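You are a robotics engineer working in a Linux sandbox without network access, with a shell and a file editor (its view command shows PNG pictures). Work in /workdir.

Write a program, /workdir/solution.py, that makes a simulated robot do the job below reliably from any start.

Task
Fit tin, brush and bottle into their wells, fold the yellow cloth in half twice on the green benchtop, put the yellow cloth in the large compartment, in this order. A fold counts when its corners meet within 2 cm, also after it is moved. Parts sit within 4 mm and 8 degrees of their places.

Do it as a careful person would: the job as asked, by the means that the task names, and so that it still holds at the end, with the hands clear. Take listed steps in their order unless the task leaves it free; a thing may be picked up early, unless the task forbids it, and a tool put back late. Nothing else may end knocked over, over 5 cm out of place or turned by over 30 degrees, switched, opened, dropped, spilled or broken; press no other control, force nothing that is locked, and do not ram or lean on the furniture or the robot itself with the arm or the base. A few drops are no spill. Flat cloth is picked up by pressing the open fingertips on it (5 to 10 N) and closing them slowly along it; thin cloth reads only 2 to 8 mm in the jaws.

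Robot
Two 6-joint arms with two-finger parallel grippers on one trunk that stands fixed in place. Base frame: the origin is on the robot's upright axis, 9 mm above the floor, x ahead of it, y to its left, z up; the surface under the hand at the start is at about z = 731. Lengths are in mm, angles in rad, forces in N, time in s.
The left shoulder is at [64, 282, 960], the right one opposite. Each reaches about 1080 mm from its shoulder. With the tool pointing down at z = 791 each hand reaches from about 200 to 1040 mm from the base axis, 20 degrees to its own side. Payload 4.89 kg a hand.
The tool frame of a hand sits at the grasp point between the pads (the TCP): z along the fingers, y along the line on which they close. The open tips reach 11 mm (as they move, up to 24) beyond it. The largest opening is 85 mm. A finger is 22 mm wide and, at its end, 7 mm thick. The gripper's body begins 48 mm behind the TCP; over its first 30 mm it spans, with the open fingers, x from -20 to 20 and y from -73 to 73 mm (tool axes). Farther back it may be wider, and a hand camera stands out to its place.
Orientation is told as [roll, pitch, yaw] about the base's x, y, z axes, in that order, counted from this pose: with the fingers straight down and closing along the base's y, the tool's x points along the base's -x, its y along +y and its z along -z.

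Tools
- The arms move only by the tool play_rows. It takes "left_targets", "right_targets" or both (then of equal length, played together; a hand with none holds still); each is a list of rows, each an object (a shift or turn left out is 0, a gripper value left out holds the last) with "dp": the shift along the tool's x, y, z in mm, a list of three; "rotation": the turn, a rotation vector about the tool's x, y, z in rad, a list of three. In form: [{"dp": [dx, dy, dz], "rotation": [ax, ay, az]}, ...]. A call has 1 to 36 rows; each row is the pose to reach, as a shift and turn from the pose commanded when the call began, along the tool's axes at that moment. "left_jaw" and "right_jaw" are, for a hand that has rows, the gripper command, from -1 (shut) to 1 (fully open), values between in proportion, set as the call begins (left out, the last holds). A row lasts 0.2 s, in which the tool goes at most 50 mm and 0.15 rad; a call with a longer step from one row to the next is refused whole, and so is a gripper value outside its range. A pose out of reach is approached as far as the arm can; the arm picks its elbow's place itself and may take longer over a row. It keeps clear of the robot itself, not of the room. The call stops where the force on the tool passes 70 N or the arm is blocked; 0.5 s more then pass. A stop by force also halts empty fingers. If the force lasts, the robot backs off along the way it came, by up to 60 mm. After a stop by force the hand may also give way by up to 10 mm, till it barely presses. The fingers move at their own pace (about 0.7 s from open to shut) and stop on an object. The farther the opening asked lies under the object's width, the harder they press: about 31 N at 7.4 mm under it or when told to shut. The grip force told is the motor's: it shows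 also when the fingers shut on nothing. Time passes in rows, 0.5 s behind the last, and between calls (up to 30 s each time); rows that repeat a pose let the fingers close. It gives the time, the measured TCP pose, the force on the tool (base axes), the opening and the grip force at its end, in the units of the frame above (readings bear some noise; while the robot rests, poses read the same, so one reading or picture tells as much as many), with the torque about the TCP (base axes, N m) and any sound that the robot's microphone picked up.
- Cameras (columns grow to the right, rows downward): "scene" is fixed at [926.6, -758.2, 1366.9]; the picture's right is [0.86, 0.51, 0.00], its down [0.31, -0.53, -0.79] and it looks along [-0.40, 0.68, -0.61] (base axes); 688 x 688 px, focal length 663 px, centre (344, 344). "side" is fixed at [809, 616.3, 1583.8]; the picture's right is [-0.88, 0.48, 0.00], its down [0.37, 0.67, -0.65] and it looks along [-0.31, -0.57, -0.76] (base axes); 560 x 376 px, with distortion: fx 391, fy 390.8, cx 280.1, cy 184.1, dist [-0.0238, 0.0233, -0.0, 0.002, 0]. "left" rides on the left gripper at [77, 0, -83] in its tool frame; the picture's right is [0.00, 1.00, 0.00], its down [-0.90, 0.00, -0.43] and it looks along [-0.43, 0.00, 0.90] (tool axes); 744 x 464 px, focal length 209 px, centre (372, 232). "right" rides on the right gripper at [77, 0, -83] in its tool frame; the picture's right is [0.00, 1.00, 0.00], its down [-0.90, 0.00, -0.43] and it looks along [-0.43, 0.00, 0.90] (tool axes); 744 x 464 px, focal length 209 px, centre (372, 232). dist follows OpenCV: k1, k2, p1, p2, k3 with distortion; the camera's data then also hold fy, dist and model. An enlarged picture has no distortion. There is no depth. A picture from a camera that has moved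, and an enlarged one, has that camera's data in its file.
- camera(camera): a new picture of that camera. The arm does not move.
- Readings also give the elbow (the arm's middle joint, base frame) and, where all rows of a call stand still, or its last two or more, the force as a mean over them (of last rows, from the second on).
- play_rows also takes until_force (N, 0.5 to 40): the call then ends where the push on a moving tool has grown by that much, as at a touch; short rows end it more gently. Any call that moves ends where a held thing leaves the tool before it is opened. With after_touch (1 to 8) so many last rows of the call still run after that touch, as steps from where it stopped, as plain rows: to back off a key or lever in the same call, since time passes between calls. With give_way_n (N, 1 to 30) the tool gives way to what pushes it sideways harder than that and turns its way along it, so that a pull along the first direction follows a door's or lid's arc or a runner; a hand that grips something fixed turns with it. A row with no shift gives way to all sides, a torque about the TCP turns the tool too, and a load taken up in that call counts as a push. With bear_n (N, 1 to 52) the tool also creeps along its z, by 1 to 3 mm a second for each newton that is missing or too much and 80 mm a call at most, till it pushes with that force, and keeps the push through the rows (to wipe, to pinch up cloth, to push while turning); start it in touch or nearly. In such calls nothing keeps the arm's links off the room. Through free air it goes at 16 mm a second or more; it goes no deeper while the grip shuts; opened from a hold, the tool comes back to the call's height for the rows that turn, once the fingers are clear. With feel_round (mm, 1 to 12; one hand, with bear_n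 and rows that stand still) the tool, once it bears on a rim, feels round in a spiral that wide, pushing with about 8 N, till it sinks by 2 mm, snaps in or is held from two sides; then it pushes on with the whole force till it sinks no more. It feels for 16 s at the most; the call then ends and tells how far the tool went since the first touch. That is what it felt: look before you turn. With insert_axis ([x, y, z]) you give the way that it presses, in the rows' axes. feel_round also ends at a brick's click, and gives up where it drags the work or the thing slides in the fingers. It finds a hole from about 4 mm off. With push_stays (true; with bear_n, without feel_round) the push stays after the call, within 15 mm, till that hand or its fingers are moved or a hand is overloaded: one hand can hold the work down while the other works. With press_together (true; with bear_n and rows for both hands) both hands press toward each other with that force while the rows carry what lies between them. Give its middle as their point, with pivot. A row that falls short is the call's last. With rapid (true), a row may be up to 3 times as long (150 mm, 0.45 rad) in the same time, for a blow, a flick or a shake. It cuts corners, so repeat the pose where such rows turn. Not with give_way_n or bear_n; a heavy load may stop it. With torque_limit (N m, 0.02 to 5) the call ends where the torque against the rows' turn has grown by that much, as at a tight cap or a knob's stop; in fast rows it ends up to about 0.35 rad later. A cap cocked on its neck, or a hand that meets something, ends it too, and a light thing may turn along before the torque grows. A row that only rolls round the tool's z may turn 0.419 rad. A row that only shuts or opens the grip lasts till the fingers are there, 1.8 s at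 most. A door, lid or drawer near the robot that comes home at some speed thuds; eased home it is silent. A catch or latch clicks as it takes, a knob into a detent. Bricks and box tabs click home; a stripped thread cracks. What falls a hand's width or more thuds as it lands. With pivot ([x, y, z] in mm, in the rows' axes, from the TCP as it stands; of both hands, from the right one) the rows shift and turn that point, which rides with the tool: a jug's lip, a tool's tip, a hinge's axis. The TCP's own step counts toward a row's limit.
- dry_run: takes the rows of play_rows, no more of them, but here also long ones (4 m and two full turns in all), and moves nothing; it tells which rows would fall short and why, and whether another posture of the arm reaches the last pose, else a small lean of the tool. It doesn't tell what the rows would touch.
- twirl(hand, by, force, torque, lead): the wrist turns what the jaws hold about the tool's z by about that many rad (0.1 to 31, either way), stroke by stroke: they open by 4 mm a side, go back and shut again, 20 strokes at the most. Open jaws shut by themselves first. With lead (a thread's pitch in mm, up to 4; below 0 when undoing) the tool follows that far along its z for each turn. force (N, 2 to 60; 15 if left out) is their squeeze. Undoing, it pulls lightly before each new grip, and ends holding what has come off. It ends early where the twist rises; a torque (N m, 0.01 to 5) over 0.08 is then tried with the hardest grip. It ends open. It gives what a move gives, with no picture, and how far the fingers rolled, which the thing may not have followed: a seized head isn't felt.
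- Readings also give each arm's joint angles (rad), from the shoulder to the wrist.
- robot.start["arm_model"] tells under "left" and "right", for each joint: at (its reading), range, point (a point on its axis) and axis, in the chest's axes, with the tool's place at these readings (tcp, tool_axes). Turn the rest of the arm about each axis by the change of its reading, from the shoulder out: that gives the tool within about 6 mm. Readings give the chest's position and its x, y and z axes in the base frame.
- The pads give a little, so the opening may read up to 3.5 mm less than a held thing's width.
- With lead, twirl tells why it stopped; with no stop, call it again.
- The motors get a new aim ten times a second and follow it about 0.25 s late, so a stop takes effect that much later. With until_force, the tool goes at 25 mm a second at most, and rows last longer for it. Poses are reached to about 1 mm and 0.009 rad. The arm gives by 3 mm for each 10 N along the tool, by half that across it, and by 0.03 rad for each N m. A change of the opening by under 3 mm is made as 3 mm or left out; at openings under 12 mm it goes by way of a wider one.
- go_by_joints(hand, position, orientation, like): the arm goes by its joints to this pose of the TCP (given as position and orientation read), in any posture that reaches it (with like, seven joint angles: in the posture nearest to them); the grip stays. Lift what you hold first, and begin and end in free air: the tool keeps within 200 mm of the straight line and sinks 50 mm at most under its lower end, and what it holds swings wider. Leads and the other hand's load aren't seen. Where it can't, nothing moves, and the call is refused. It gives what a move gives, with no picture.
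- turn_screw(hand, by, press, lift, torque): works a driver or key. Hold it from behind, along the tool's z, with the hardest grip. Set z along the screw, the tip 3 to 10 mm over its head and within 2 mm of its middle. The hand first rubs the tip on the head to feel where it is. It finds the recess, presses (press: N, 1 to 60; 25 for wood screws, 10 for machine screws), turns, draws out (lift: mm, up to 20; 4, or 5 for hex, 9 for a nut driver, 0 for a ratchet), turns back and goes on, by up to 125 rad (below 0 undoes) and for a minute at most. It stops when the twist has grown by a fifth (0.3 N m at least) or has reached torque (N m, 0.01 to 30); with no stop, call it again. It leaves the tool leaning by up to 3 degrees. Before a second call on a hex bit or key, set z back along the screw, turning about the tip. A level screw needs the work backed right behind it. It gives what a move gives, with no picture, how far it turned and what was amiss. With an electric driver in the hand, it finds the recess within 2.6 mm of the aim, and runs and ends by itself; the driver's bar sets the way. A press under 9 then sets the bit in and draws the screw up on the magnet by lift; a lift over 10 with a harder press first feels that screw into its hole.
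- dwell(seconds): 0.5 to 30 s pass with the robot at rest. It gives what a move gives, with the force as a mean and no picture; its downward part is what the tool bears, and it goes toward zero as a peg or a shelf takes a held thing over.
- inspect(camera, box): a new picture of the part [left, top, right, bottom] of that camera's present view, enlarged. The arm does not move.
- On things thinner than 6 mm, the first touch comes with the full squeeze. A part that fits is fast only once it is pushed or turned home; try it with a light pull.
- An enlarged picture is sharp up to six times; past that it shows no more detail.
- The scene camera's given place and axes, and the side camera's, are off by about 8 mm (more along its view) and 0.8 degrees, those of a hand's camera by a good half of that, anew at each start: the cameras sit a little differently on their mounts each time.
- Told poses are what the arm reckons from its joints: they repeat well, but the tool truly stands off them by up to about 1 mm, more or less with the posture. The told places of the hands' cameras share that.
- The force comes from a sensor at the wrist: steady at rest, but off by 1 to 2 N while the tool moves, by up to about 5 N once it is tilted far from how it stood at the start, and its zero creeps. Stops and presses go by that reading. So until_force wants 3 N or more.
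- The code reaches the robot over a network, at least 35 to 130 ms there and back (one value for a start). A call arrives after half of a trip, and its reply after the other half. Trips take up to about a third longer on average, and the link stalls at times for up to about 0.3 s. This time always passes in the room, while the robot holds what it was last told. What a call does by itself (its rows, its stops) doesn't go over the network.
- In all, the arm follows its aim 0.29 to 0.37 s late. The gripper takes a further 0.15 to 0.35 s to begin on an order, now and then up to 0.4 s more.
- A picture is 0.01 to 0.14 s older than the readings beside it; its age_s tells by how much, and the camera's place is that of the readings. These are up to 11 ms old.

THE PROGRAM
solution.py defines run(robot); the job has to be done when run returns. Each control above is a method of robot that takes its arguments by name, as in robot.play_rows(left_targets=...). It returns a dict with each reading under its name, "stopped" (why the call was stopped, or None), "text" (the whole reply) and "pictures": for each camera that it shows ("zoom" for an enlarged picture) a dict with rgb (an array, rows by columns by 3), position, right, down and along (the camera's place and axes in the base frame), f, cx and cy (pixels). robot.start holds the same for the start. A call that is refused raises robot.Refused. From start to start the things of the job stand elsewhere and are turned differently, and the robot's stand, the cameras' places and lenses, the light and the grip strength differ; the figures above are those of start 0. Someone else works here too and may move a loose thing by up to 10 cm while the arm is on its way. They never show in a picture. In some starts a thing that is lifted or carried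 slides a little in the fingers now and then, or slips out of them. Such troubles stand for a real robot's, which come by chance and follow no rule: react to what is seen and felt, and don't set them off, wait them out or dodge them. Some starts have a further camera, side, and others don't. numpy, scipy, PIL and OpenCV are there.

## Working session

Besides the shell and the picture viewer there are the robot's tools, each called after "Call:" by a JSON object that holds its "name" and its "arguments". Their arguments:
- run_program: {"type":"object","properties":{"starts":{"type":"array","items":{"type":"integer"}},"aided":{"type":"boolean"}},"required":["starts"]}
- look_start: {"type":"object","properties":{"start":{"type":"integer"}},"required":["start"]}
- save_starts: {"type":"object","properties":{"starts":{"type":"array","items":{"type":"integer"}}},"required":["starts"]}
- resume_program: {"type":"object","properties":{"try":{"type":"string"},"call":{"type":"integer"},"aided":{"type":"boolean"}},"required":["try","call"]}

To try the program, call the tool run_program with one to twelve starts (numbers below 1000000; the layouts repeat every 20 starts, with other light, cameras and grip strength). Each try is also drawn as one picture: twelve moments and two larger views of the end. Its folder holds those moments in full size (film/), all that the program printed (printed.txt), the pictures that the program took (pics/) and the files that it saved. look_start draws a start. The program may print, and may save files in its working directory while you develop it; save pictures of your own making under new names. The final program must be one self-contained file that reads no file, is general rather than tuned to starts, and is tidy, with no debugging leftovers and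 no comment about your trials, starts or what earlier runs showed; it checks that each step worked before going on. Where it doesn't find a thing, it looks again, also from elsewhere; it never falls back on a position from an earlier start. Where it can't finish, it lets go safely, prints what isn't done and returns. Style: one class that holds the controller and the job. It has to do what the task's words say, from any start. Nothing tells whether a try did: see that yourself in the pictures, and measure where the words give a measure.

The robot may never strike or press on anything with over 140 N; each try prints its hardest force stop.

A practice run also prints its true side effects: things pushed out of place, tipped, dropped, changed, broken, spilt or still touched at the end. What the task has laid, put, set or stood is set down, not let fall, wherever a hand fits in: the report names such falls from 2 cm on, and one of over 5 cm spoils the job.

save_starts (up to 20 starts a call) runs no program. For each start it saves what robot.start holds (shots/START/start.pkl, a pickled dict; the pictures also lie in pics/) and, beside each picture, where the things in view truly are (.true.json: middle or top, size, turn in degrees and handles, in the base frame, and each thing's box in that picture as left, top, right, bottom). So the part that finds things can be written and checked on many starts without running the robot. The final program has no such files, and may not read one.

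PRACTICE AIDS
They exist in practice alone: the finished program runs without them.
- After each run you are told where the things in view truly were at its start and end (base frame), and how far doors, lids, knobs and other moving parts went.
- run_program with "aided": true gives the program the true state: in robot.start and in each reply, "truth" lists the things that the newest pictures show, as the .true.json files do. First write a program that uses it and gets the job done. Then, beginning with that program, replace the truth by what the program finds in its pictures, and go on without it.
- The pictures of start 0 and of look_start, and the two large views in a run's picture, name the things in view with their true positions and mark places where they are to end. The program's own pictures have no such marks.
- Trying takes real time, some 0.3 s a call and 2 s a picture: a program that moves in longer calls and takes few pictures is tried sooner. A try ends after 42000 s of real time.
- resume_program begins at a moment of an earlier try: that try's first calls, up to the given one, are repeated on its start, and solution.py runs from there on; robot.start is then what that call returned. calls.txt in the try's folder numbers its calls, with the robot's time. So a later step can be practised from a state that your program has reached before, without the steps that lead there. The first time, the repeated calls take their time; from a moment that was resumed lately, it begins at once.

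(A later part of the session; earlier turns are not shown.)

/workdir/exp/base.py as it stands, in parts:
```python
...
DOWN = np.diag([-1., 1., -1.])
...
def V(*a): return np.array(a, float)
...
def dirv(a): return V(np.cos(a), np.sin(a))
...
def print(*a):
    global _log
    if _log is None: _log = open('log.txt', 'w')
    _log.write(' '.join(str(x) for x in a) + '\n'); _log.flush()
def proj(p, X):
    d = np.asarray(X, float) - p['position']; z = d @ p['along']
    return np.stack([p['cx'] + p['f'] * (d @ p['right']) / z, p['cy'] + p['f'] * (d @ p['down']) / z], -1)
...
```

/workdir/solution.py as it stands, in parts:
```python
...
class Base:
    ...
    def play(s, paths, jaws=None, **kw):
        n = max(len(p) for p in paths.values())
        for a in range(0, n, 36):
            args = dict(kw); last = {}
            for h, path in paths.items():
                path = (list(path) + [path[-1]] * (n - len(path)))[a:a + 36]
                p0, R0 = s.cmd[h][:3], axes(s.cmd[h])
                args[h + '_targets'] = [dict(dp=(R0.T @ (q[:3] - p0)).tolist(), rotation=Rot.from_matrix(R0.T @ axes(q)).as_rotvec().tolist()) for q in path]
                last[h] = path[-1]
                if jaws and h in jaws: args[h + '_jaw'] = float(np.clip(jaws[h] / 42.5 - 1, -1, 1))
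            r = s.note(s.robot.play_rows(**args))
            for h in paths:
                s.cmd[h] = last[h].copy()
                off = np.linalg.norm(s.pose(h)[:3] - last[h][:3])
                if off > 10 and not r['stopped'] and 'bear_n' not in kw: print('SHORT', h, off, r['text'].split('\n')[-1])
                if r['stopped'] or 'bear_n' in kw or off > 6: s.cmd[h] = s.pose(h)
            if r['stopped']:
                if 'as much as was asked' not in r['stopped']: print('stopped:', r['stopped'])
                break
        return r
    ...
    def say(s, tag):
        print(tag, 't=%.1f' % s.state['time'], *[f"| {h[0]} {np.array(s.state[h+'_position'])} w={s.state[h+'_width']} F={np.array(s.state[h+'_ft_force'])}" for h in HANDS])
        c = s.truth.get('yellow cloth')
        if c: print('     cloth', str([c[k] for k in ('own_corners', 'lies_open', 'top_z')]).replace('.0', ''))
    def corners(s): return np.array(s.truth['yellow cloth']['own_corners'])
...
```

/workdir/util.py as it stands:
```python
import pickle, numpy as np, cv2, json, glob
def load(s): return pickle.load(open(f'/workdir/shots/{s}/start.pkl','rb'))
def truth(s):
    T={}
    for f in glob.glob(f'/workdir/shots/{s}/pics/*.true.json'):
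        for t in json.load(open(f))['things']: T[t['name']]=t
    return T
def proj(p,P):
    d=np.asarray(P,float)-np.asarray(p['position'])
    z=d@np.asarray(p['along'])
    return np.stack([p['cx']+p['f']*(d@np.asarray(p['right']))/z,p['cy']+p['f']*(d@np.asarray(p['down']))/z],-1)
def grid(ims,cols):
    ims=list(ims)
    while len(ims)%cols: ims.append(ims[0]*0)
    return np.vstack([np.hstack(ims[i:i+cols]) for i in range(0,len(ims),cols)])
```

View /workdir/view/m.jpg

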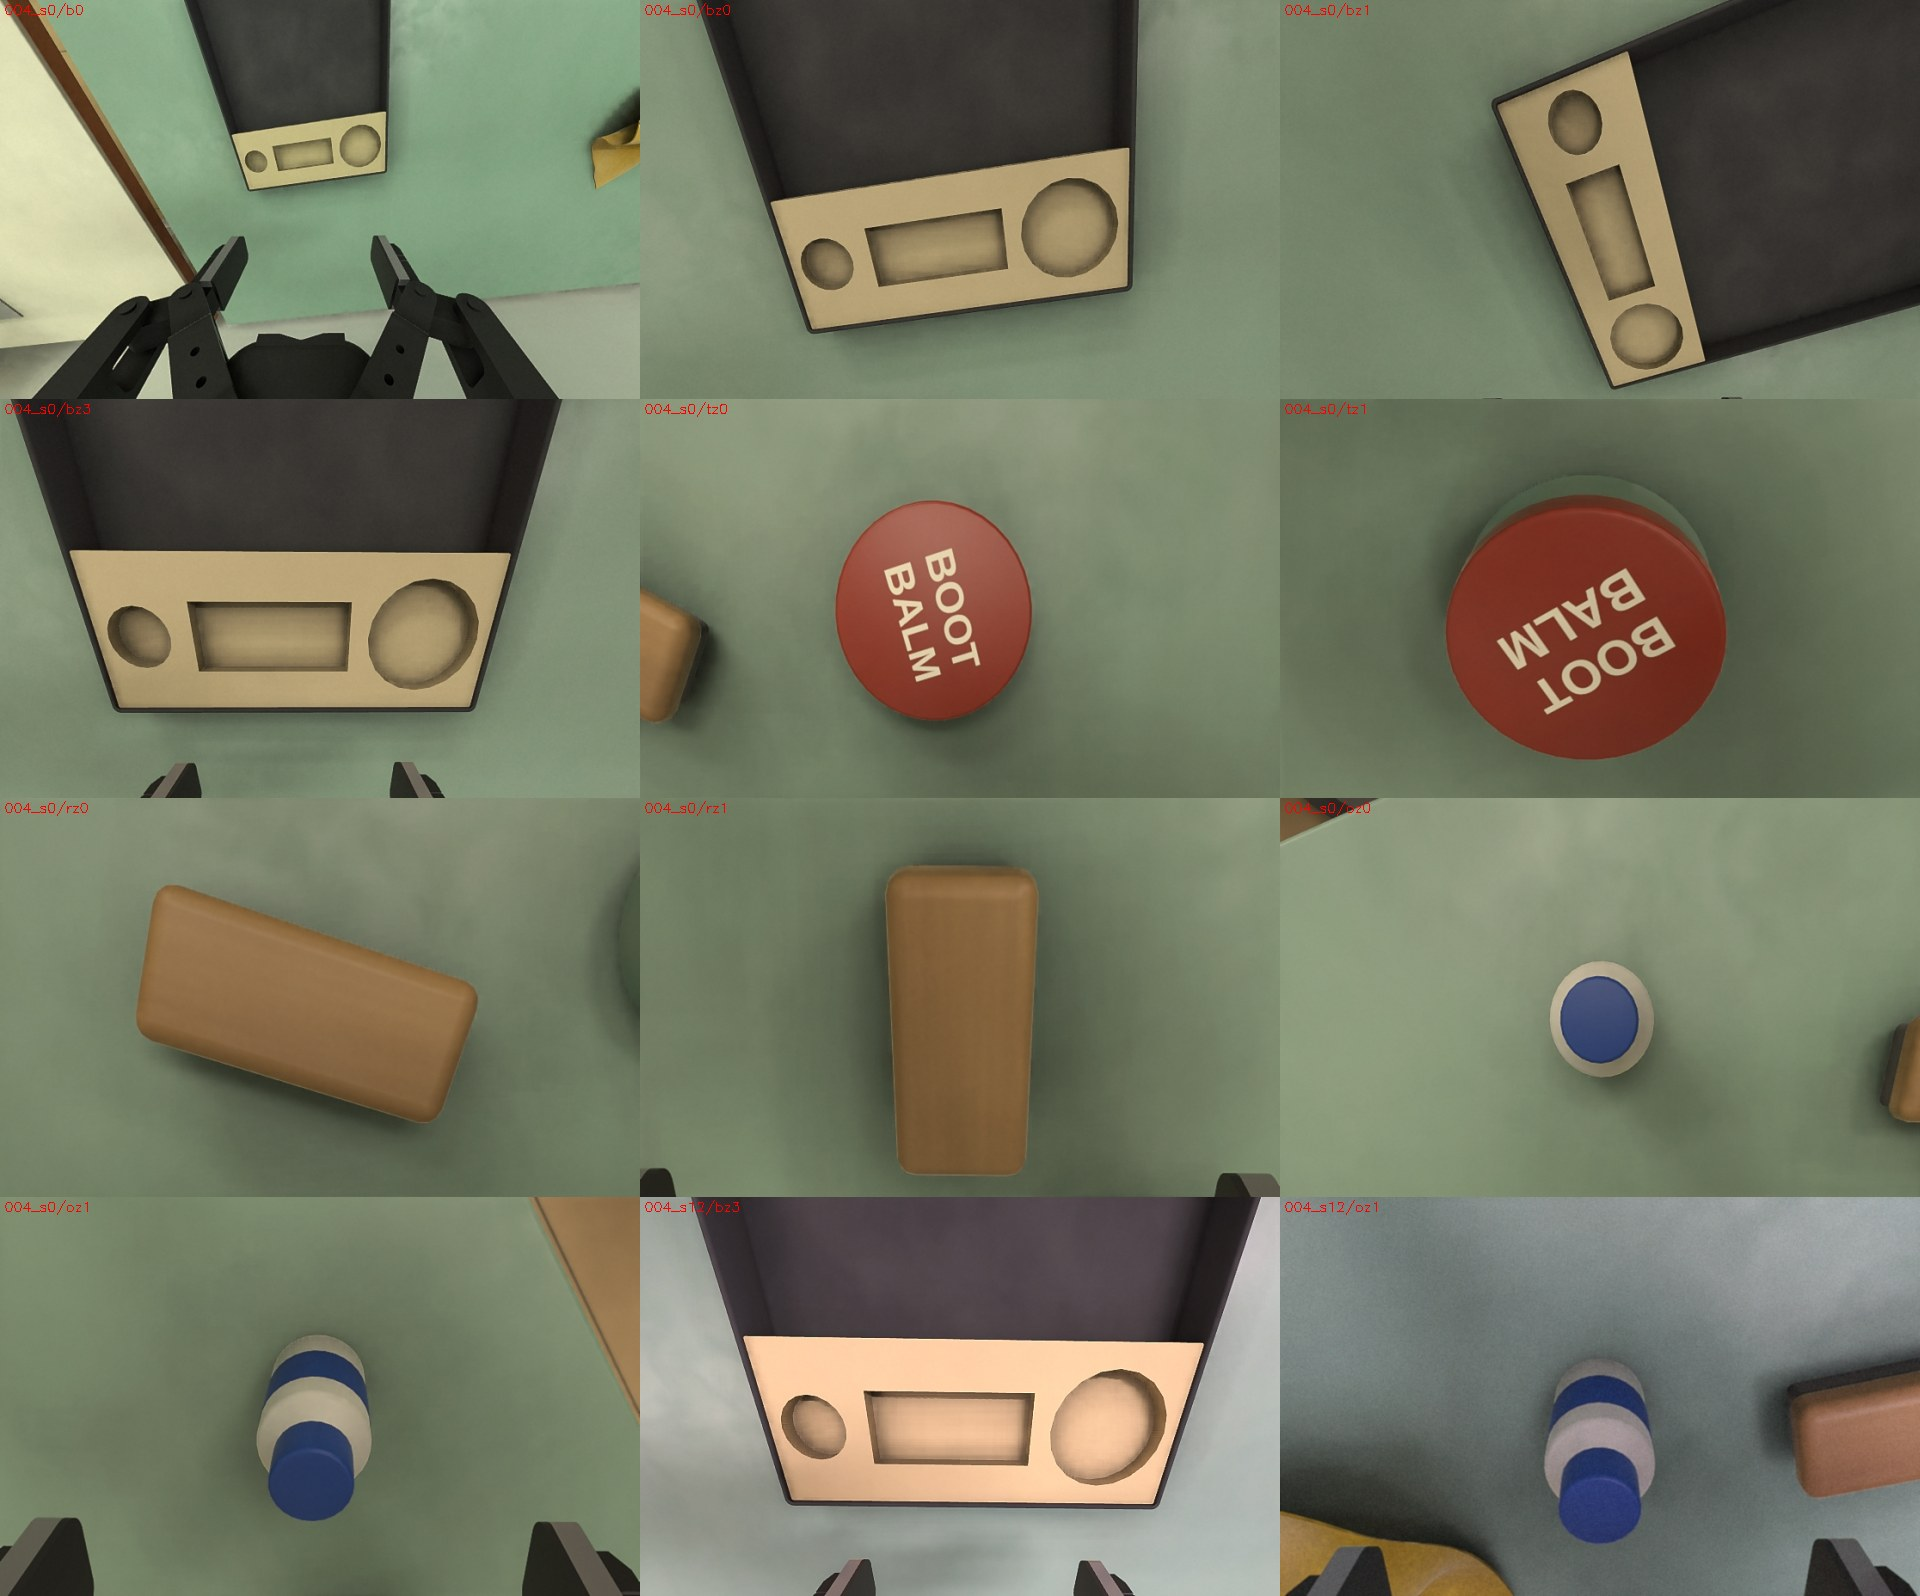

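```bash
cd /workdir; cat >> util.py <<'E'
def rd(path):
    d=pickle.load(open(path+'.pkl','rb')); p=d['pic']; p['rgb']=cv2.imread(path+'.png')[:,:,::-1].copy(); return p,d
E
cat > a1.py <<'E'
from util import *
import sys
sys.path.insert(0,'exp')
from base import axes,V,dirv,DOWN
from scipy.spatial.transform import Rotation as Rot
from scipy.optimize import least_squares
from scipy import ndimage as ndi
np.set_printoptions(precision=2,suppress=True,linewidth=200)
def fix(p,m):
    A=np.stack([p['right'],p['down'],p['along']],1); B=A@Rot.from_rotvec(m[3:]).as_matrix()
    return dict(p,position=p['position']+A@m[:3],right=B[:,0],down=B[:,1],along=B[:,2])
def back(p,uv,z):
    uv=np.asarray(uv,float); d=p['along']+((uv[...,:1]-p['cx'])*p['right']+(uv[...,1:]-p['cy'])*p['down'])/p['f']
    return p['position']+d*((z-p['position'][2])/d[...,2:])
for st in (0,12):
    views=[]
    for i in range(5):
        p,d=rd(f'runs/004_start{st}/bz{i}'); T=d['truth']; im=p['rgb'].astype(float)+4
        ch=np.log(im[...,0]/im[...,1])*1.0-np.log(im[...,2]/im[...,1])*.3; ch-=np.median(ch)
        m=((ch>.12)&(im[...,0]>np.median(im[...,0])*1.05)).astype(np.uint8); m=cv2.morphologyEx(m,cv2.MORPH_OPEN,np.ones((3,3)))
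        c=max(cv2.findContours(m,0,1)[0],key=cv2.contourArea); h=cv2.convexHull(c)
        q=cv2.approxPolyN(h,4).reshape(-1,2).astype(float)
        g=im.mean(2); L=[]
        for k in range(4):
            a,b=q[k],q[(k+1)%4]; t=(b-a)/np.linalg.norm(b-a); n=np.array([t[1],-t[0]])
            if n@(a-q.mean(0))<0:n=-n
            P=a+(b-a)*np.linspace(.1,.9,40)[:,None]; o=np.arange(-5,5.01,.25)
            S=P[:,None]+o[None,:,None]*n; pr=ndi.map_coordinates(g,[S[...,1],S[...,0]],order=1)
            dd=-np.gradient(ndi.gaussian_filter1d(pr,3,axis=1),axis=1); w=np.clip(dd-.6*dd.max(1,keepdims=True),0,None); e=(w@o)/w.sum(1)
            E=P+e[:,None]*n; vx,vy,x0,y0=cv2.fitLine(E.astype(np.float32),cv2.DIST_HUBER,0,.01,.01).ravel(); L.append(np.cross([x0,y0,1],[x0+vx,y0+vy,1]))
        C=np.array([np.cross(L[k-1].astype(float),L[k].astype(float)) for k in range(4)]); C=C[:,:2]/C[:,2:]
        views.append((p,C))
    z=T['green benchtop']['top'][2]; a=np.radians(T['black care box']['yaw']+90); b=V(*T['black care box']['centre'][:2])+104*dirv(a)
    def model(x):
        return np.array([[*(x[:2]+i*x[4]/2*dirv(x[2])+j*x[5]/2*dirv(x[2]+np.pi/2)),x[3]] for i,j in((-1,-1),(-1,1),(1,1),(1,-1))])
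    x0=np.r_[b,a,z+30,76,204,np.zeros(6)]
    for off in (0,.5):
        def res(x):
            r=[]
            for p,C in views:
                U=proj(fix(p,x[6:]),model(x)); j=np.linalg.norm(proj(p,model(x0))[:,None]-C[None],axis=2).argmin(1); r.append((U-C[j]-off).ravel())
            return np.r_[np.concatenate(r),x[6:9]/3*.3,x[9:]/.006*.3]
        f=least_squares(res,x0,x_scale=[1,1,.01,1,1,1,1,1,1,.005,.005,.005]); x=f.x
        print(st,off,'xy',x[:2],'true',b,'yaw',np.degrees(x[2]),'h',x[3]-z,'size',x[4:6],'mount',x[6:9],np.degrees(x[9:]),'rms',np.sqrt(np.mean(f.fun[:40]**2)))
    ims=[]
    for p,C in views[3:5]:
        k=.25; uu,vv=np.meshgrid(np.arange(-110,110,k),np.arange(-45,45,k))
        X=np.dstack([x[:2]+uu[...,None]*dirv(x[2]+np.pi/2)+vv[...,None]*dirv(x[2]),np.full(uu.shape,x[3])]); U=(proj(fix(p,x[6:]),X)-.5).astype(np.float32)
        o=cv2.remap(p['rgb'],U[...,0],U[...,1],cv2.INTER_CUBIC); g=o.mean(2)
        gr=np.gradient(ndi.gaussian_filter1d(g[170:190].mean(0),1.5)); from scipy.signal import find_peaks
        print(' u edges',uu[0,find_peaks(abs(gr),height=2.5)[0]])
        for u0 in(-80,-11,68):
            j=int((u0+110)/k); gr=np.gradient(ndi.gaussian_filter1d(g[:,j-8:j+8].mean(1),1.5)); print('  v edges',u0,vv[find_peaks(abs(gr),height=2.5)[0],0])
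        ims.append(o[:,:,::-1])
    cv2.imwrite(f'view/o{st}.png',np.vstack(ims))
E
python3 a1.py
```

```text
0 0 xy [ 787.3  -341.53] true [ 787.75 -340.75] yaw 3.7122020552973543 h 23.93164252497445 size [ 80.01 205.55] mount [ 4.95 -3.26 -0.78] [0.31 0.66 0.29] rms 0.2243613009337066
0 0.5 xy [ 787.28 -341.53] true [ 787.75 -340.75] yaw 3.6535348524857554 h 23.835535456873686 size [ 80.07 205.66] mount [ 4.77 -3.48 -0.74] [0.33 0.63 0.35] rms 0.22792164341846666
 u edges [-106.5  -104.25 -103.    -96.75  -90.25  -65.    -53.25  -49.25  -46.75   25.25   27.5    28.75   38.75   88.     90.75   96.5   102.75  104.    106.25]
  v edges -80 [-40.   -16.   -13.5   15.75  39.75  42.25  43.25]
  v edges -11 [-40.   -18.25 -15.5   15.    18.    39.75  41.    42.25  43.5 ]
  v edges 68 [-40.   -29.   -25.25  24.5   29.    38.75  39.75  41.    43.5 ]
 u edges [-106.   -104.   -102.75  -96.5   -90.25  -64.75  -52.75   22.75   29.25   39.25   86.     90.     96.75  103.    104.25  106.5 ]
  v edges -80 [-40.25 -39.   -16.    15.75  40.    42.    43.  ]
  v edges -11 [-40.   -18.25 -15.5   18.    40.    43.  ]
  v edges 68 [-40.   -38.75 -28.75 -25.25 -22.75 -20.5   28.75  39.75  41.75  43.  ]
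12 0 xy [ 609.07 -507.68] true [ 609.43 -506.87] yaw -6.037349960087564 h 30.250080988452396 size [ 80.2  206.11] mount [-1.55 -0.08 -0.24] [ 0.12  0.41 -0.47] rms 0.2716009743244715
12 0.5 xy [ 609.06 -507.68] true [ 609.43 -506.87] yaw -6.181962327929182 h 30.295458344917847 size [ 80.28 206.27] mount [-1.66 -0.16 -0.34] [ 0.16  0.33 -0.33] rms 0.2470142057623009
 u edges [-106.75 -104.25 -103.    -97.    -90.5   -65.25  -53.25  -49.75   22.25   24.75   29.     39.     86.     88.25   90.5    97.    103.25  104.5   107.  ]
  v edges -80 [-40.   -16.   -13.5    9.75  12.25  15.75  39.    40.    41.25  43.5 ]
  v edges -11 [-40.25 -18.25 -15.    13.25  15.25  18.25  40.    41.25  42.5   43.5 ]
  v edges 68 [-40.25 -29.   -26.25 -24.75  24.75  26.    29.    39.    40.    41.25  42.5   43.75]
 u edges [-106.5  -104.25 -103.   -101.    -97.    -91.5   -89.5   -65.    -53.    -49.75   22.5    29.25   30.5    39.25   86.75   90.25   94.     95.75   97.     98.5   102.    103.25  104.75  107.
  108.25]
  v edges -80 [-40.25 -39.   -16.    16.    40.    43.25]
  v edges -11 [-41.25 -40.   -39.   -19.25 -18.   -15.75 -12.75  18.25  40.25  43.25]
  v edges 68 [-41.5  -40.25 -38.75 -30.25 -28.75 -27.5  -25.25 -22.    28.    29.    39.    40.25  41.25  42.25  43.25]
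```

View /workdir/view/o12.png

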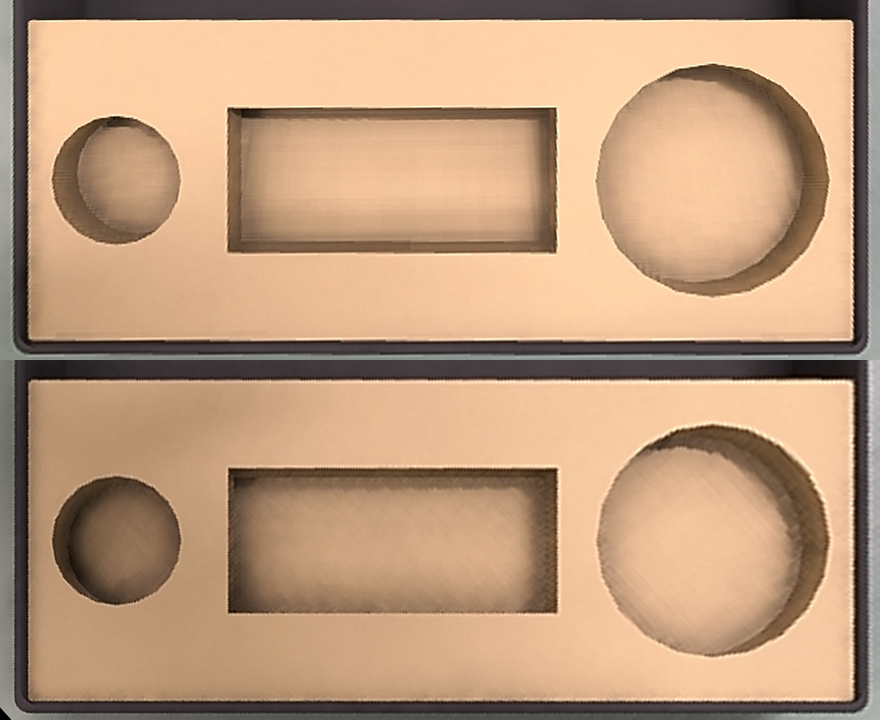

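```bash
cd /workdir; cat > a2.py <<'E'
from util import *
np.set_printoptions(precision=2,suppress=True,linewidth=200)
def dirv(a): return np.array([np.cos(a),np.sin(a)])
S={}
for s in range(20):
    d=load(s);T=truth(s); z=T['green benchtop']['top'][2]; a=np.radians(T['green benchtop']['yaw']+90); v=dirv(a);u=dirv(a+np.pi/2); t0=np.array(T['green benchtop']['top'][:2])
    for cam in ('left','right'):
        p=d['pictures'][cam]; im=cv2.GaussianBlur(p['rgb'].astype(np.float32),(0,0),.7)+6; L=np.log(im); F=np.dstack([L[...,0]-L[...,1],L[...,2]-L[...,1],L[...,1]])
        def at(X):
            U=proj(p,X).reshape(-1,2); k=(U[:,0]>2)&(U[:,0]<740)&(U[:,1]>2)&(U[:,1]<262); U=U[k].astype(int)
            return F[U[:,1],U[:,0]]
        tb=at(np.array([[*(t0+uu*u+vv*v),z] for uu in range(-200,60,10) for vv in range(-320,100,10)]))
        ref=np.median(tb,0); S.setdefault('table',[]).append(ref); S.setdefault('tablespread',[]).append(np.percentile(abs(tb-ref),97,axis=0))
        def add(n,X,q=50):
            f=at(np.array(X))
            if len(f)>3: S.setdefault(n,[]).append(np.median(f,0)-ref)
        rng=np.random.default_rng(0); j=rng.uniform(-1,1,(40,3))*[1,1,0]
        c=np.array(T['red balm tin']['centre']); add('tin',c+[0,0,12]+j*19)
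        c=np.array(T['boot brush']['centre']); add('brush',c+[0,0,12]+j*8)
        c=np.array(T['small oil bottle']['centre']); add('cap',c+[0,0,33]+j*4)
        c=np.array(T['yellow cloth']['centre']); add('cloth',c+[0,0,15]+j*25)
        b=np.array(T['black care box']['centre']); add('insert',np.r_[b[:2]+103*v,z+30]+j*25); add('black',np.r_[b[:2]-40*v,z+5]+j*40)
        add('floor',np.r_[t0-480*v,z]+j*60*3*np.r_[abs(u),0]+[0,0,0])
for k,x in S.items():
    x=np.array(x); print(k,len(x),'min',x.min(0),'med',np.median(x,0),'max',x.max(0))
import matplotlib; matplotlib.use('Agg'); import matplotlib.pyplot as plt
plt.figure(figsize=(8,7))
for k,x in S.items():
    x=np.array(x); plt.plot(x[:,0],x[:,1],'o',label=k)
plt.legend(); plt.grid(); plt.savefig('view/p.png')
E
python3 a2.py; pip list 2>/dev/null | head -50
```

```text
table 40 min [-0.26 -0.26  4.86] med [-0.12 -0.13  5.07] max [-0.04  0.04  5.36]
tablespread 40 min [0.02 0.01 0.03] med [0.03 0.02 0.16] max [1.07 0.39 0.74]
tin 33 min [ 0.27 -0.27 -1.14] med [ 0.65 -0.01 -0.59] max [ 0.98  0.18 -0.05]
brush 36 min [ 0.27 -0.46 -0.75] med [ 0.41 -0.23 -0.22] max [ 0.5  -0.11 -0.07]
cap 35 min [-0.44 -0.01 -0.97] med [-0.21  0.58 -0.44] max [ 0.12  0.77 -0.03]
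black 31 min [ 0.13  0.09 -1.21] med [ 0.17  0.13 -0.91] max [ 0.22  0.19 -0.71]
floor 10 min [ 0.19 -0.18 -1.17] med [ 0.34 -0.09 -0.28] max [ 0.38  0.03 -0.14]
cloth 29 min [ 0.23 -1.7  -0.51] med [ 0.36 -0.68 -0.16] max [ 0.47 -0.43  0.07]
insert 20 min [ 0.15 -0.31 -0.25] med [ 0.28 -0.16 -0.12] max [ 0.35 -0.09  0.11]Traceback (most recent call last):
  File "/workdir/a2.py", line 26, in <module>
    import matplotlib; matplotlib.use('Agg'); import matplotlib.pyplot as plt
    ^^^^^^^^^^^^^^^^^
ModuleNotFoundError: No module named 'matplotlib'
```

```bash
cd /workdir; pip list 2>/dev/null | head -30; sed -i '/matplotlib/,$d' a2.py; cat >> a2.py <<'E'
im=np.full((800,700,3),255,np.uint8)
def px(x): return (int(250+x[0]*380),int(250-x[1]*300))
for g in np.arange(-2,1.1,.2):
    cv2.line(im,px((g,-2)),px((g,2)),(220,)*3); cv2.line(im,px((-2,g)),px((2,g)),(220,)*3)
cv2.line(im,px((0,-2)),px((0,2)),(0,)*3); cv2.line(im,px((-2,0)),px((2,0)),(0,)*3)
cols=dict(table=(0,160,0),tin=(0,0,255),brush=(20,70,140),cap=(255,0,0),black=(0,0,0),cloth=(0,200,230),insert=(200,0,200),floor=(150,150,150))
for k,c in cols.items():
    for x in S[k]: cv2.circle(im,px(x),3,c,-1)
cv2.imwrite('view/p.png',im)
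E
python3 a2.py >/dev/null; python3 -c "
from util import *
ims=[]
for s in range(0,20):
    d=load(s); im=d['pictures']['left' if s%2 else 'right']['rgb'][:330,:,::-1].copy(); cv2.putText(im,str(s),(10,30),0,1,(0,0,255),2); ims.append(cv2.resize(im,(480,213),interpolation=cv2.INTER_AREA))
cv2.imwrite('view/m.jpg',grid(ims,4))"
```

```text
(no output)
```

View /workdir/view/p.png

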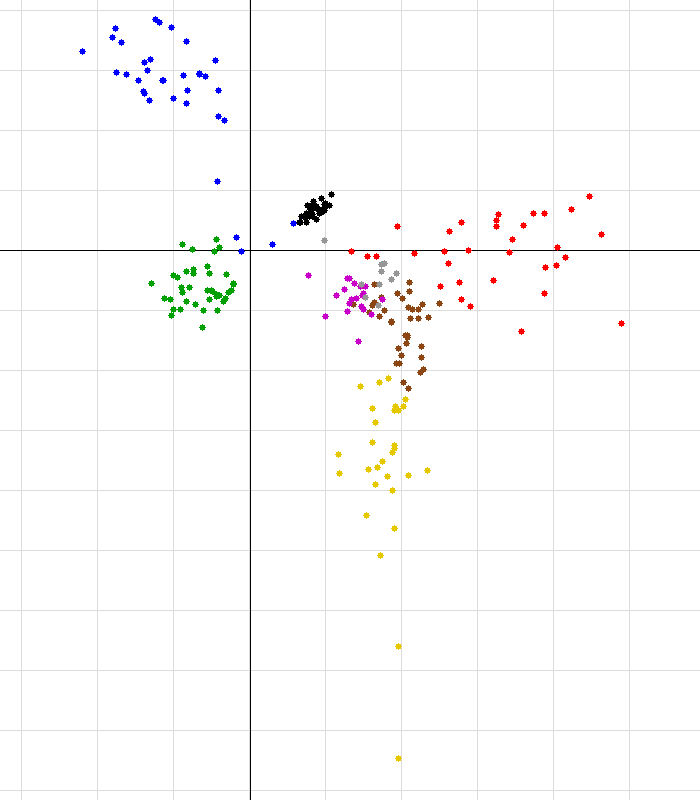

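View /workdir/view/m.jpg

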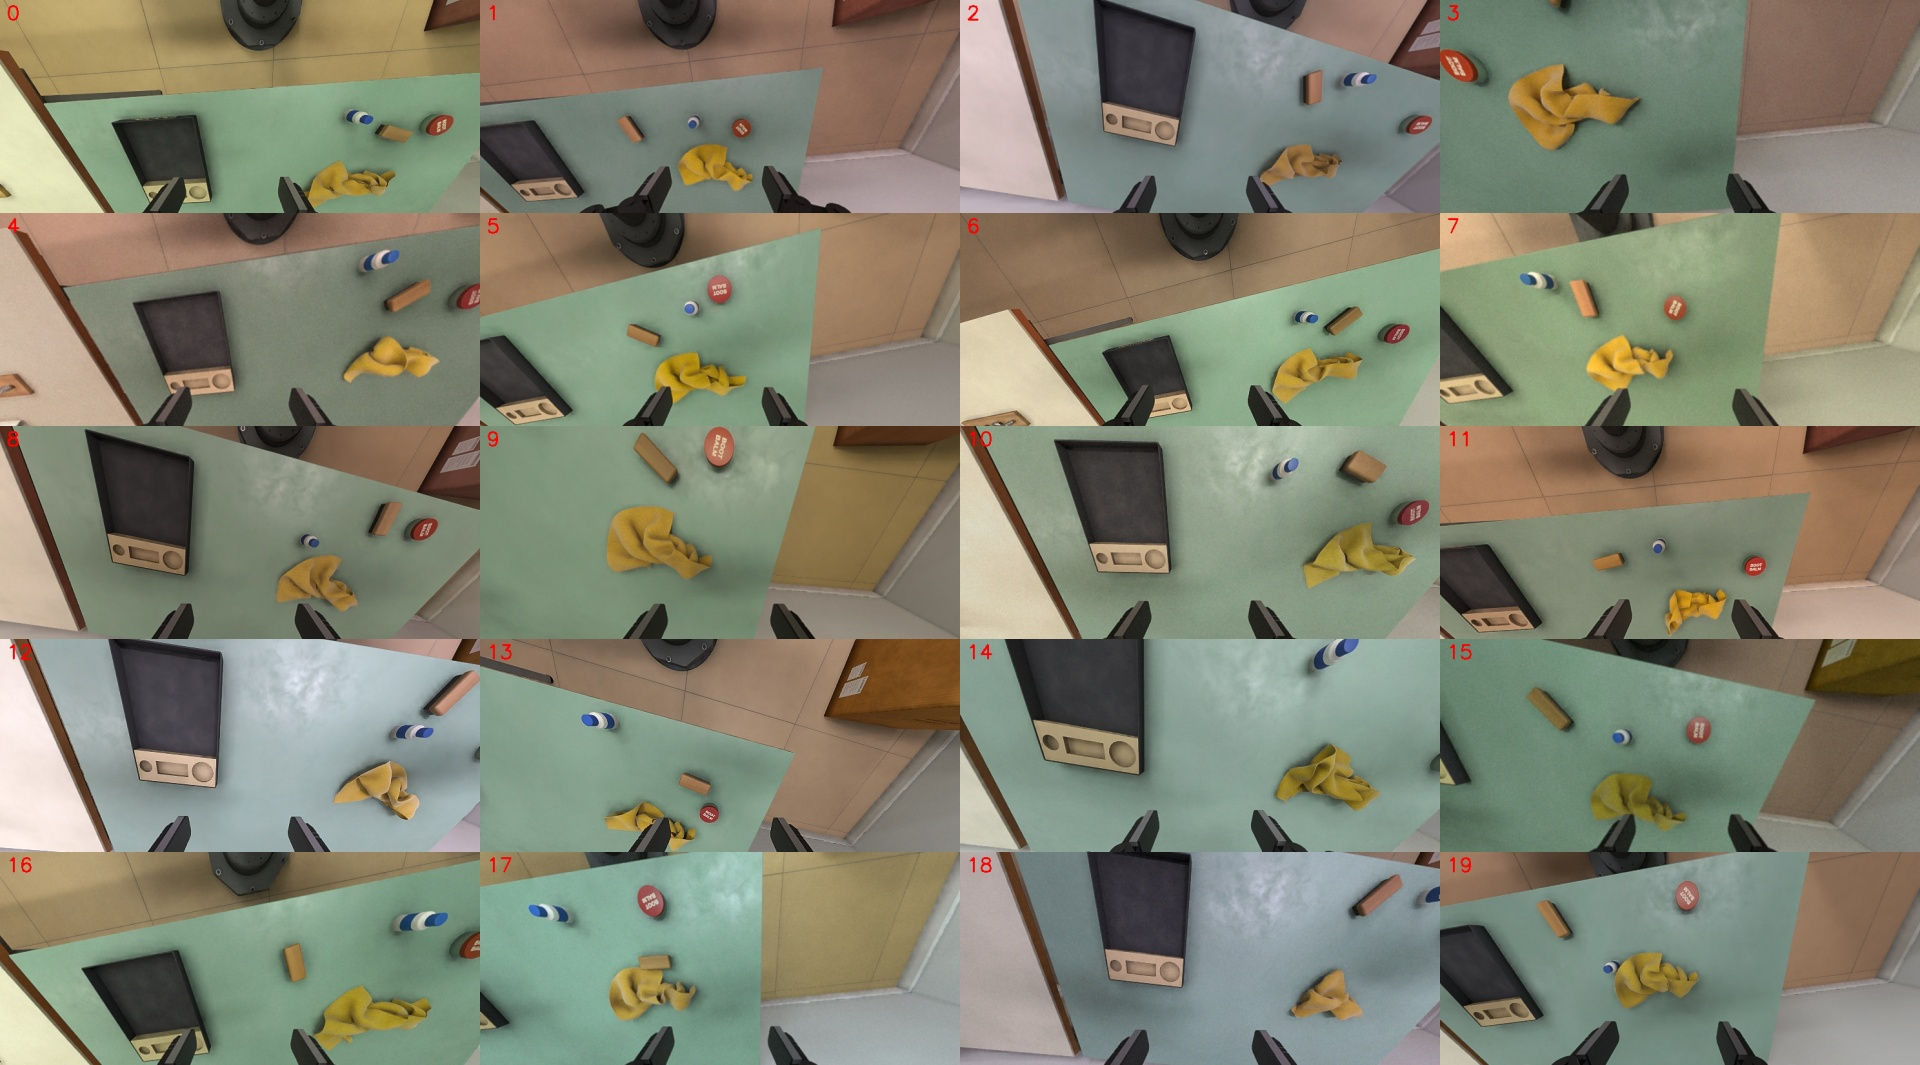

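```bash
cd /workdir; mkdir -p src; cat > src/00_head.py <<'E'
"""Packs a boot-care box: tin, brush and bottle go into their wells, then the yellow cloth is
spread, folded in half twice and laid into the large compartment.

Lengths are in mm, angles in rad. A hand's pose is [x, y, z, yaw, lean_x, lean_y]: the fingers
point down, leaning toward the horizontal vector `lean` by its length. A place on the bench is
[x, y, angle].
"""
import cv2
import numpy as np
from scipy import ndimage
from scipy.optimize import least_squares
from scipy.spatial.transform import Rotation

HANDS = ("left", "right")
SIDE = {"left": 1.0, "right": -1.0}
OTHER = {"left": "right", "right": "left"}
OPEN = 85.0

# The box, measured from the middle of its insert: first toward the insert's outer long side,
# then along the insert toward the tin's well.
INSERT_HALF = (40.0, 103.0)
BOX_HEIGHT = 30.0
BOX_MIDDLE, BOX_HALF = (-103.0, 0.0), (146.0, 106.0)
COMPARTMENT_MIDDLE = (-143.0, 0.0)
WELL_DEPTH = 10.0

# half: half length and half width of the outline seen from above, which lies at `outline_z`;
# width: across the jaws; tips: height of the fingertips over the part's foot while it is held.
PARTS = {
    "tin": dict(half=(28.0, 28.0), outline_z=24.0, height=25.0, width=56.0, tips=12.5,
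                well=68.0, well_half=(29.0, 29.0)),
    "brush": dict(half=(40.0, 17.0), outline_z=25.0, height=28.0, width=34.0, tips=13.0,
                  well=-12.0, well_half=(18.0, 41.0)),
    "bottle": dict(half=(10.0, 10.0), outline_z=65.0, height=66.0, width=30.0, tips=18.0,
                   well=-81.0, well_half=(16.0, 16.0)),
}
HEAP_HEIGHT = 85.0


def vec(*values):
    return np.array(values, float)


def norm(v):
    return np.linalg.norm(v, axis=-1)


def unit(v):
    return np.asarray(v, float) / np.maximum(norm(v), 1e-9)[..., None]


def heading(angle):
    return vec(np.cos(angle), np.sin(angle))


def bearing(v):
    return np.arctan2(v[1], v[0])


def wrap(angle, period=2 * np.pi):
    return (angle + period / 2) % period - period / 2


def turned(points, angle):
    return np.asarray(points, float) @ np.array([heading(angle), heading(angle + np.pi / 2)])


def placed(points, place):
    return turned(points, place[2]) + place[:2]


def rectangle(half):
    return np.array([(-1, -1), (1, -1), (1, 1), (-1, 1)]) * np.asarray(half, float)


def pose(xy, z, yaw=0.0, lean=(0.0, 0.0)):
    return vec(xy[0], xy[1], z, yaw, lean[0], lean[1])


def at_height(q, z):
    return pose(q, z, q[3], q[4:])


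def tool_axes(q):
    turn = Rotation.from_rotvec([q[5], -q[4], 0]) * Rotation.from_rotvec([0, 0, q[3]])
    return turn.as_matrix() @ np.diag([-1.0, 1.0, -1.0])


def tip_length(opening):
    """How far the fingertips reach beyond the grasp point at this opening."""
    return np.interp(opening, [0, 20, 40, 60, 85], [23.8, 24.1, 22.3, 18.8, 10.8])


def depth_inside(polygon, point):
    """Distance of a point from a polygon's rim, negative outside."""
    return cv2.pointPolygonTest(np.float32(polygon), (float(point[0]), float(point[1])), True)


class BootCareJob:
    """The controller and the job. A step that cannot be finished raises RuntimeError."""

    def __init__(self, robot):
        self.robot = robot
        self.reading = robot.start
        self.mount = {hand: np.zeros(6) for hand in HANDS}
        self.bench_z = 740.0
        self.bench = None
        self.box = None
        self.places = {}
        self.seated = []
        self.heap = None
        self.done = []

E
cat > src/10_motion.py <<'E'
    # ------------------------------------------------------------------ arms

    def where(self, hand):
        """The measured pose; its yaw is counted along the wrist's own range of turn."""
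        turn = Rotation.from_euler("xyz", self.reading[hand + "_orientation"]).as_matrix()
        lean = unit(-turn[:2, 2]) * np.arccos(np.clip(turn[2, 2], -1, 1))
        ahead = Rotation.from_rotvec([-lean[1], lean[0], 0]).apply(turn[:, 0])
        joints = self.reading[hand + "_joint angles"]
        rough = SIDE[hand] * (joints[6] - joints[0])
        position = self.reading[hand + "_position"]
        return pose(position, position[2], rough + wrap(bearing(ahead) - rough), lean)

    def opening(self, hand):
        return self.reading[hand + "_width"]

    def arm_base(self, hand):
        return vec(*self.robot.start["arm_model"][hand]["point"][0][:2])

    def arm_bearing(self, hand, xy):
        """The direction in which the arm stretches when its wrist stands over xy."""
        away = xy[:2] - self.arm_base(hand)
        return bearing(away) + SIDE[hand] * np.arcsin(134 / max(norm(away), 135))

    def spare_reach(self, hand, q):
        """How much farther the arm could stretch or fold at this pose."""
        along = tool_axes(q)[:, 2]
        wrist = q[:3] - 242 * along
        angle = self.arm_bearing(hand, wrist)
        wrist = wrist - 100 * unit(np.cross([*heading(angle + np.pi / 2), 0], -along))
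        out = (wrist[:2] - self.arm_base(hand)) @ heading(angle)
        stretch = np.hypot(out, wrist[2] - 960)
        return min(805 - stretch, stretch - 220, out - 80)

    def easy_yaw(self, hand, xy, yaw, period=np.pi):
        """Of the yaws that equal `yaw` up to `period`, the one that twists the wrist least."""
        straight = self.arm_bearing(hand, xy)
        return straight + wrap(yaw - straight, period)

    def play(self, paths, jaws=None, **options):
        """Plays lists of poses, one pose a row; tells whether all of them ran."""
        length = max(len(path) for path in paths.values())
        for first in range(0, length, 36):
            call = dict(options)
            for hand, path in paths.items():
                start = self.where(hand)
                axes = tool_axes(start)
                call[hand + "_targets"] = [
                    dict(dp=(axes.T @ (q[:3] - start[:3])).tolist(),
                         rotation=Rotation.from_matrix(axes.T @ tool_axes(q)).as_rotvec().tolist())
                    for q in path[first:first + 36]]
                if jaws and hand in jaws:
                    call[hand + "_jaw"] = float(np.clip(2 * jaws[hand] / OPEN - 1, -1, 1))
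            self.reading = self.robot.play_rows(**call)
            if self.reading["stopped"]:
                return False
        return True

    def move(self, goals, step=40.0, jaws=None, rest=0, **options):
        """Moves the hands in step with each other through their goal poses, `step` mm a row."""
        ways = np.array([np.vstack([self.where(hand), goal]) for hand, goal in goals.items()])
        rows = []
        for start, end in zip(ways.swapaxes(0, 1), ways.swapaxes(0, 1)[1:]):
            change = end - start
            turn = abs(change[:, 3]) + norm(change[:, 4:])
            count = int(np.ceil(max(norm(change[:, :3]).max() / step, turn.max() / 0.13, 1)))
            rows += [start + change * (i + 1) / count for i in range(count)]
        rows = np.array(rows + rows[-1:] * rest)
        return self.play(dict(zip(goals, rows.swapaxes(0, 1))), jaws, **options)

    def settle(self, hand, goal):
        """Goes to a pose and corrects what is left of the error."""
        for _ in range(4):
            self.move({hand: goal}, step=20, rest=1)
            error = self.where(hand) - goal
            if norm(error[:2]) < 0.25 and abs(error[3:]).max() < 0.005:
                break

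    def grip(self, jaws, rows=5, **options):
        self.play({hand: [self.where(hand)] * rows for hand in jaws}, jaws, **options)

    def touch_down(self, hand, lowest, force=4.0, step=4.0):
        """Lowers the hand until it touches something; tells whether it did."""
        return not self.move({hand: at_height(self.where(hand), lowest)}, step, until_force=force)

    def rise(self, hand, height, step=40.0):
        here = self.where(hand)
        if here[2] < self.bench_z + height - 3:
            return self.move({hand: at_height(here, self.bench_z + height)}, step)
        return True

    def rest_pose(self, hand):
        outward = SIDE[hand] * 0.7
        xy = self.arm_base(hand) + 450 * heading(outward)
        return pose(xy, self.bench_z + 280, self.arm_bearing(hand, xy))

    def way_to(self, hand, goal):
        """Poses that lead an empty hand to a goal over everything that stands on the bench."""
        here, safe = self.where(hand), self.bench_z + 130
        if norm(goal[:2] - here[:2]) < 12:
            return [here, here, goal]
        return [at_height(here, max(here[2], safe)), at_height(goal, max(goal[2], safe)), goal]

    def travel(self, hand, goal, opening=None, rest=0):
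        """Takes an empty hand to a pose, while the other arm withdraws to its side."""
        other = OTHER[hand]
        if norm((self.where(other) - self.rest_pose(other))[:3]) > 30:
            self.move({other: self.way_to(other, self.rest_pose(other))}, step=48)
        jaws = None if opening is None else {hand: opening}
        return self.move({hand: self.way_to(hand, goal)}, step=48, jaws=jaws, rest=rest)

E
cat > src/20_camera.py <<'E'
    # --------------------------------------------------------------- cameras

    @staticmethod
    def remounted(view, mount):
        """The view with its camera shifted and turned by `mount`, in the camera's own axes."""
        return dict(view, position=view["position"] + view["axes"] @ mount[:3],
                    axes=view["axes"] @ Rotation.from_rotvec(mount[3:]).as_matrix())

    def calibrated(self, view):
        return self.remounted(dict(view, **view["told"]), self.mount[view["hand"]])

    @staticmethod
    def project(view, xy, z):
        points = np.concatenate([xy, np.broadcast_to(z, xy.shape[:-1])[..., None]], -1)
        seen = (points - view["position"]) @ view["axes"]
        return view["centre"] + view["f"] * seen[..., :2] / np.maximum(seen[..., 2:], 1.0)

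    @staticmethod
    def on_plane(view, pixels, z):
        rays = (pixels - view["centre"]) / view["f"] @ view["axes"][:, :2].T + view["axes"][:, 2]
        drop = np.asarray(z - view["position"][2])[..., None]
        return view["position"][:2] + rays[..., :2] * drop / rays[..., 2:]

    @staticmethod
    def balanced(rgb):
        """The picture scaled so that the bench, its greenest large area, reads (1, 1, 1)."""
        image = cv2.GaussianBlur(np.float32(rgb), (0, 0), 0.7) + 6
        colours = cv2.resize(image, None, fx=0.2, fy=0.2, interpolation=cv2.INTER_AREA).reshape(-1, 3)
        colours = colours[colours[:, 1] > 0.45 * np.percentile(colours[:, 1], 85)]
        tint = np.log(colours[:, ::2] / colours[:, 1:2])
        bench = tint[:, 0] <= np.percentile(tint[:, 0], 15)
        for _ in range(3):
            distance = norm(tint - np.median(tint[bench], axis=0))
            bench = distance <= max(0.05, np.percentile(distance, 2))
        return image / np.median(colours[bench], axis=0)

    def look(self, hand, area=None, z=None):
        """A picture from a hand's camera, enlarged to the points `area` at height z if given."""
        if area is None:
            picture = self.robot.camera(camera=hand)["pictures"][hand]
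        else:
            whole, here = self.robot.start["pictures"][hand], self.where(hand)
            size = vec(*whole["rgb"].shape[1::-1])
            axes = tool_axes(here)
            camera = dict(position=here[:3] + axes @ vec(77, 0, -83), f=whole["f"], centre=size / 2,
                          axes=axes @ np.array([[0, -0.902, -0.432], [1, 0, 0], [0, -0.432, 0.902]]))
            pixels = self.project(self.remounted(camera, self.mount[hand]), area, z)
            low = np.clip(pixels.min(axis=0) - 3, 0, size - 40)
            high = np.clip(pixels.max(axis=0) + 3, low + 40, size)
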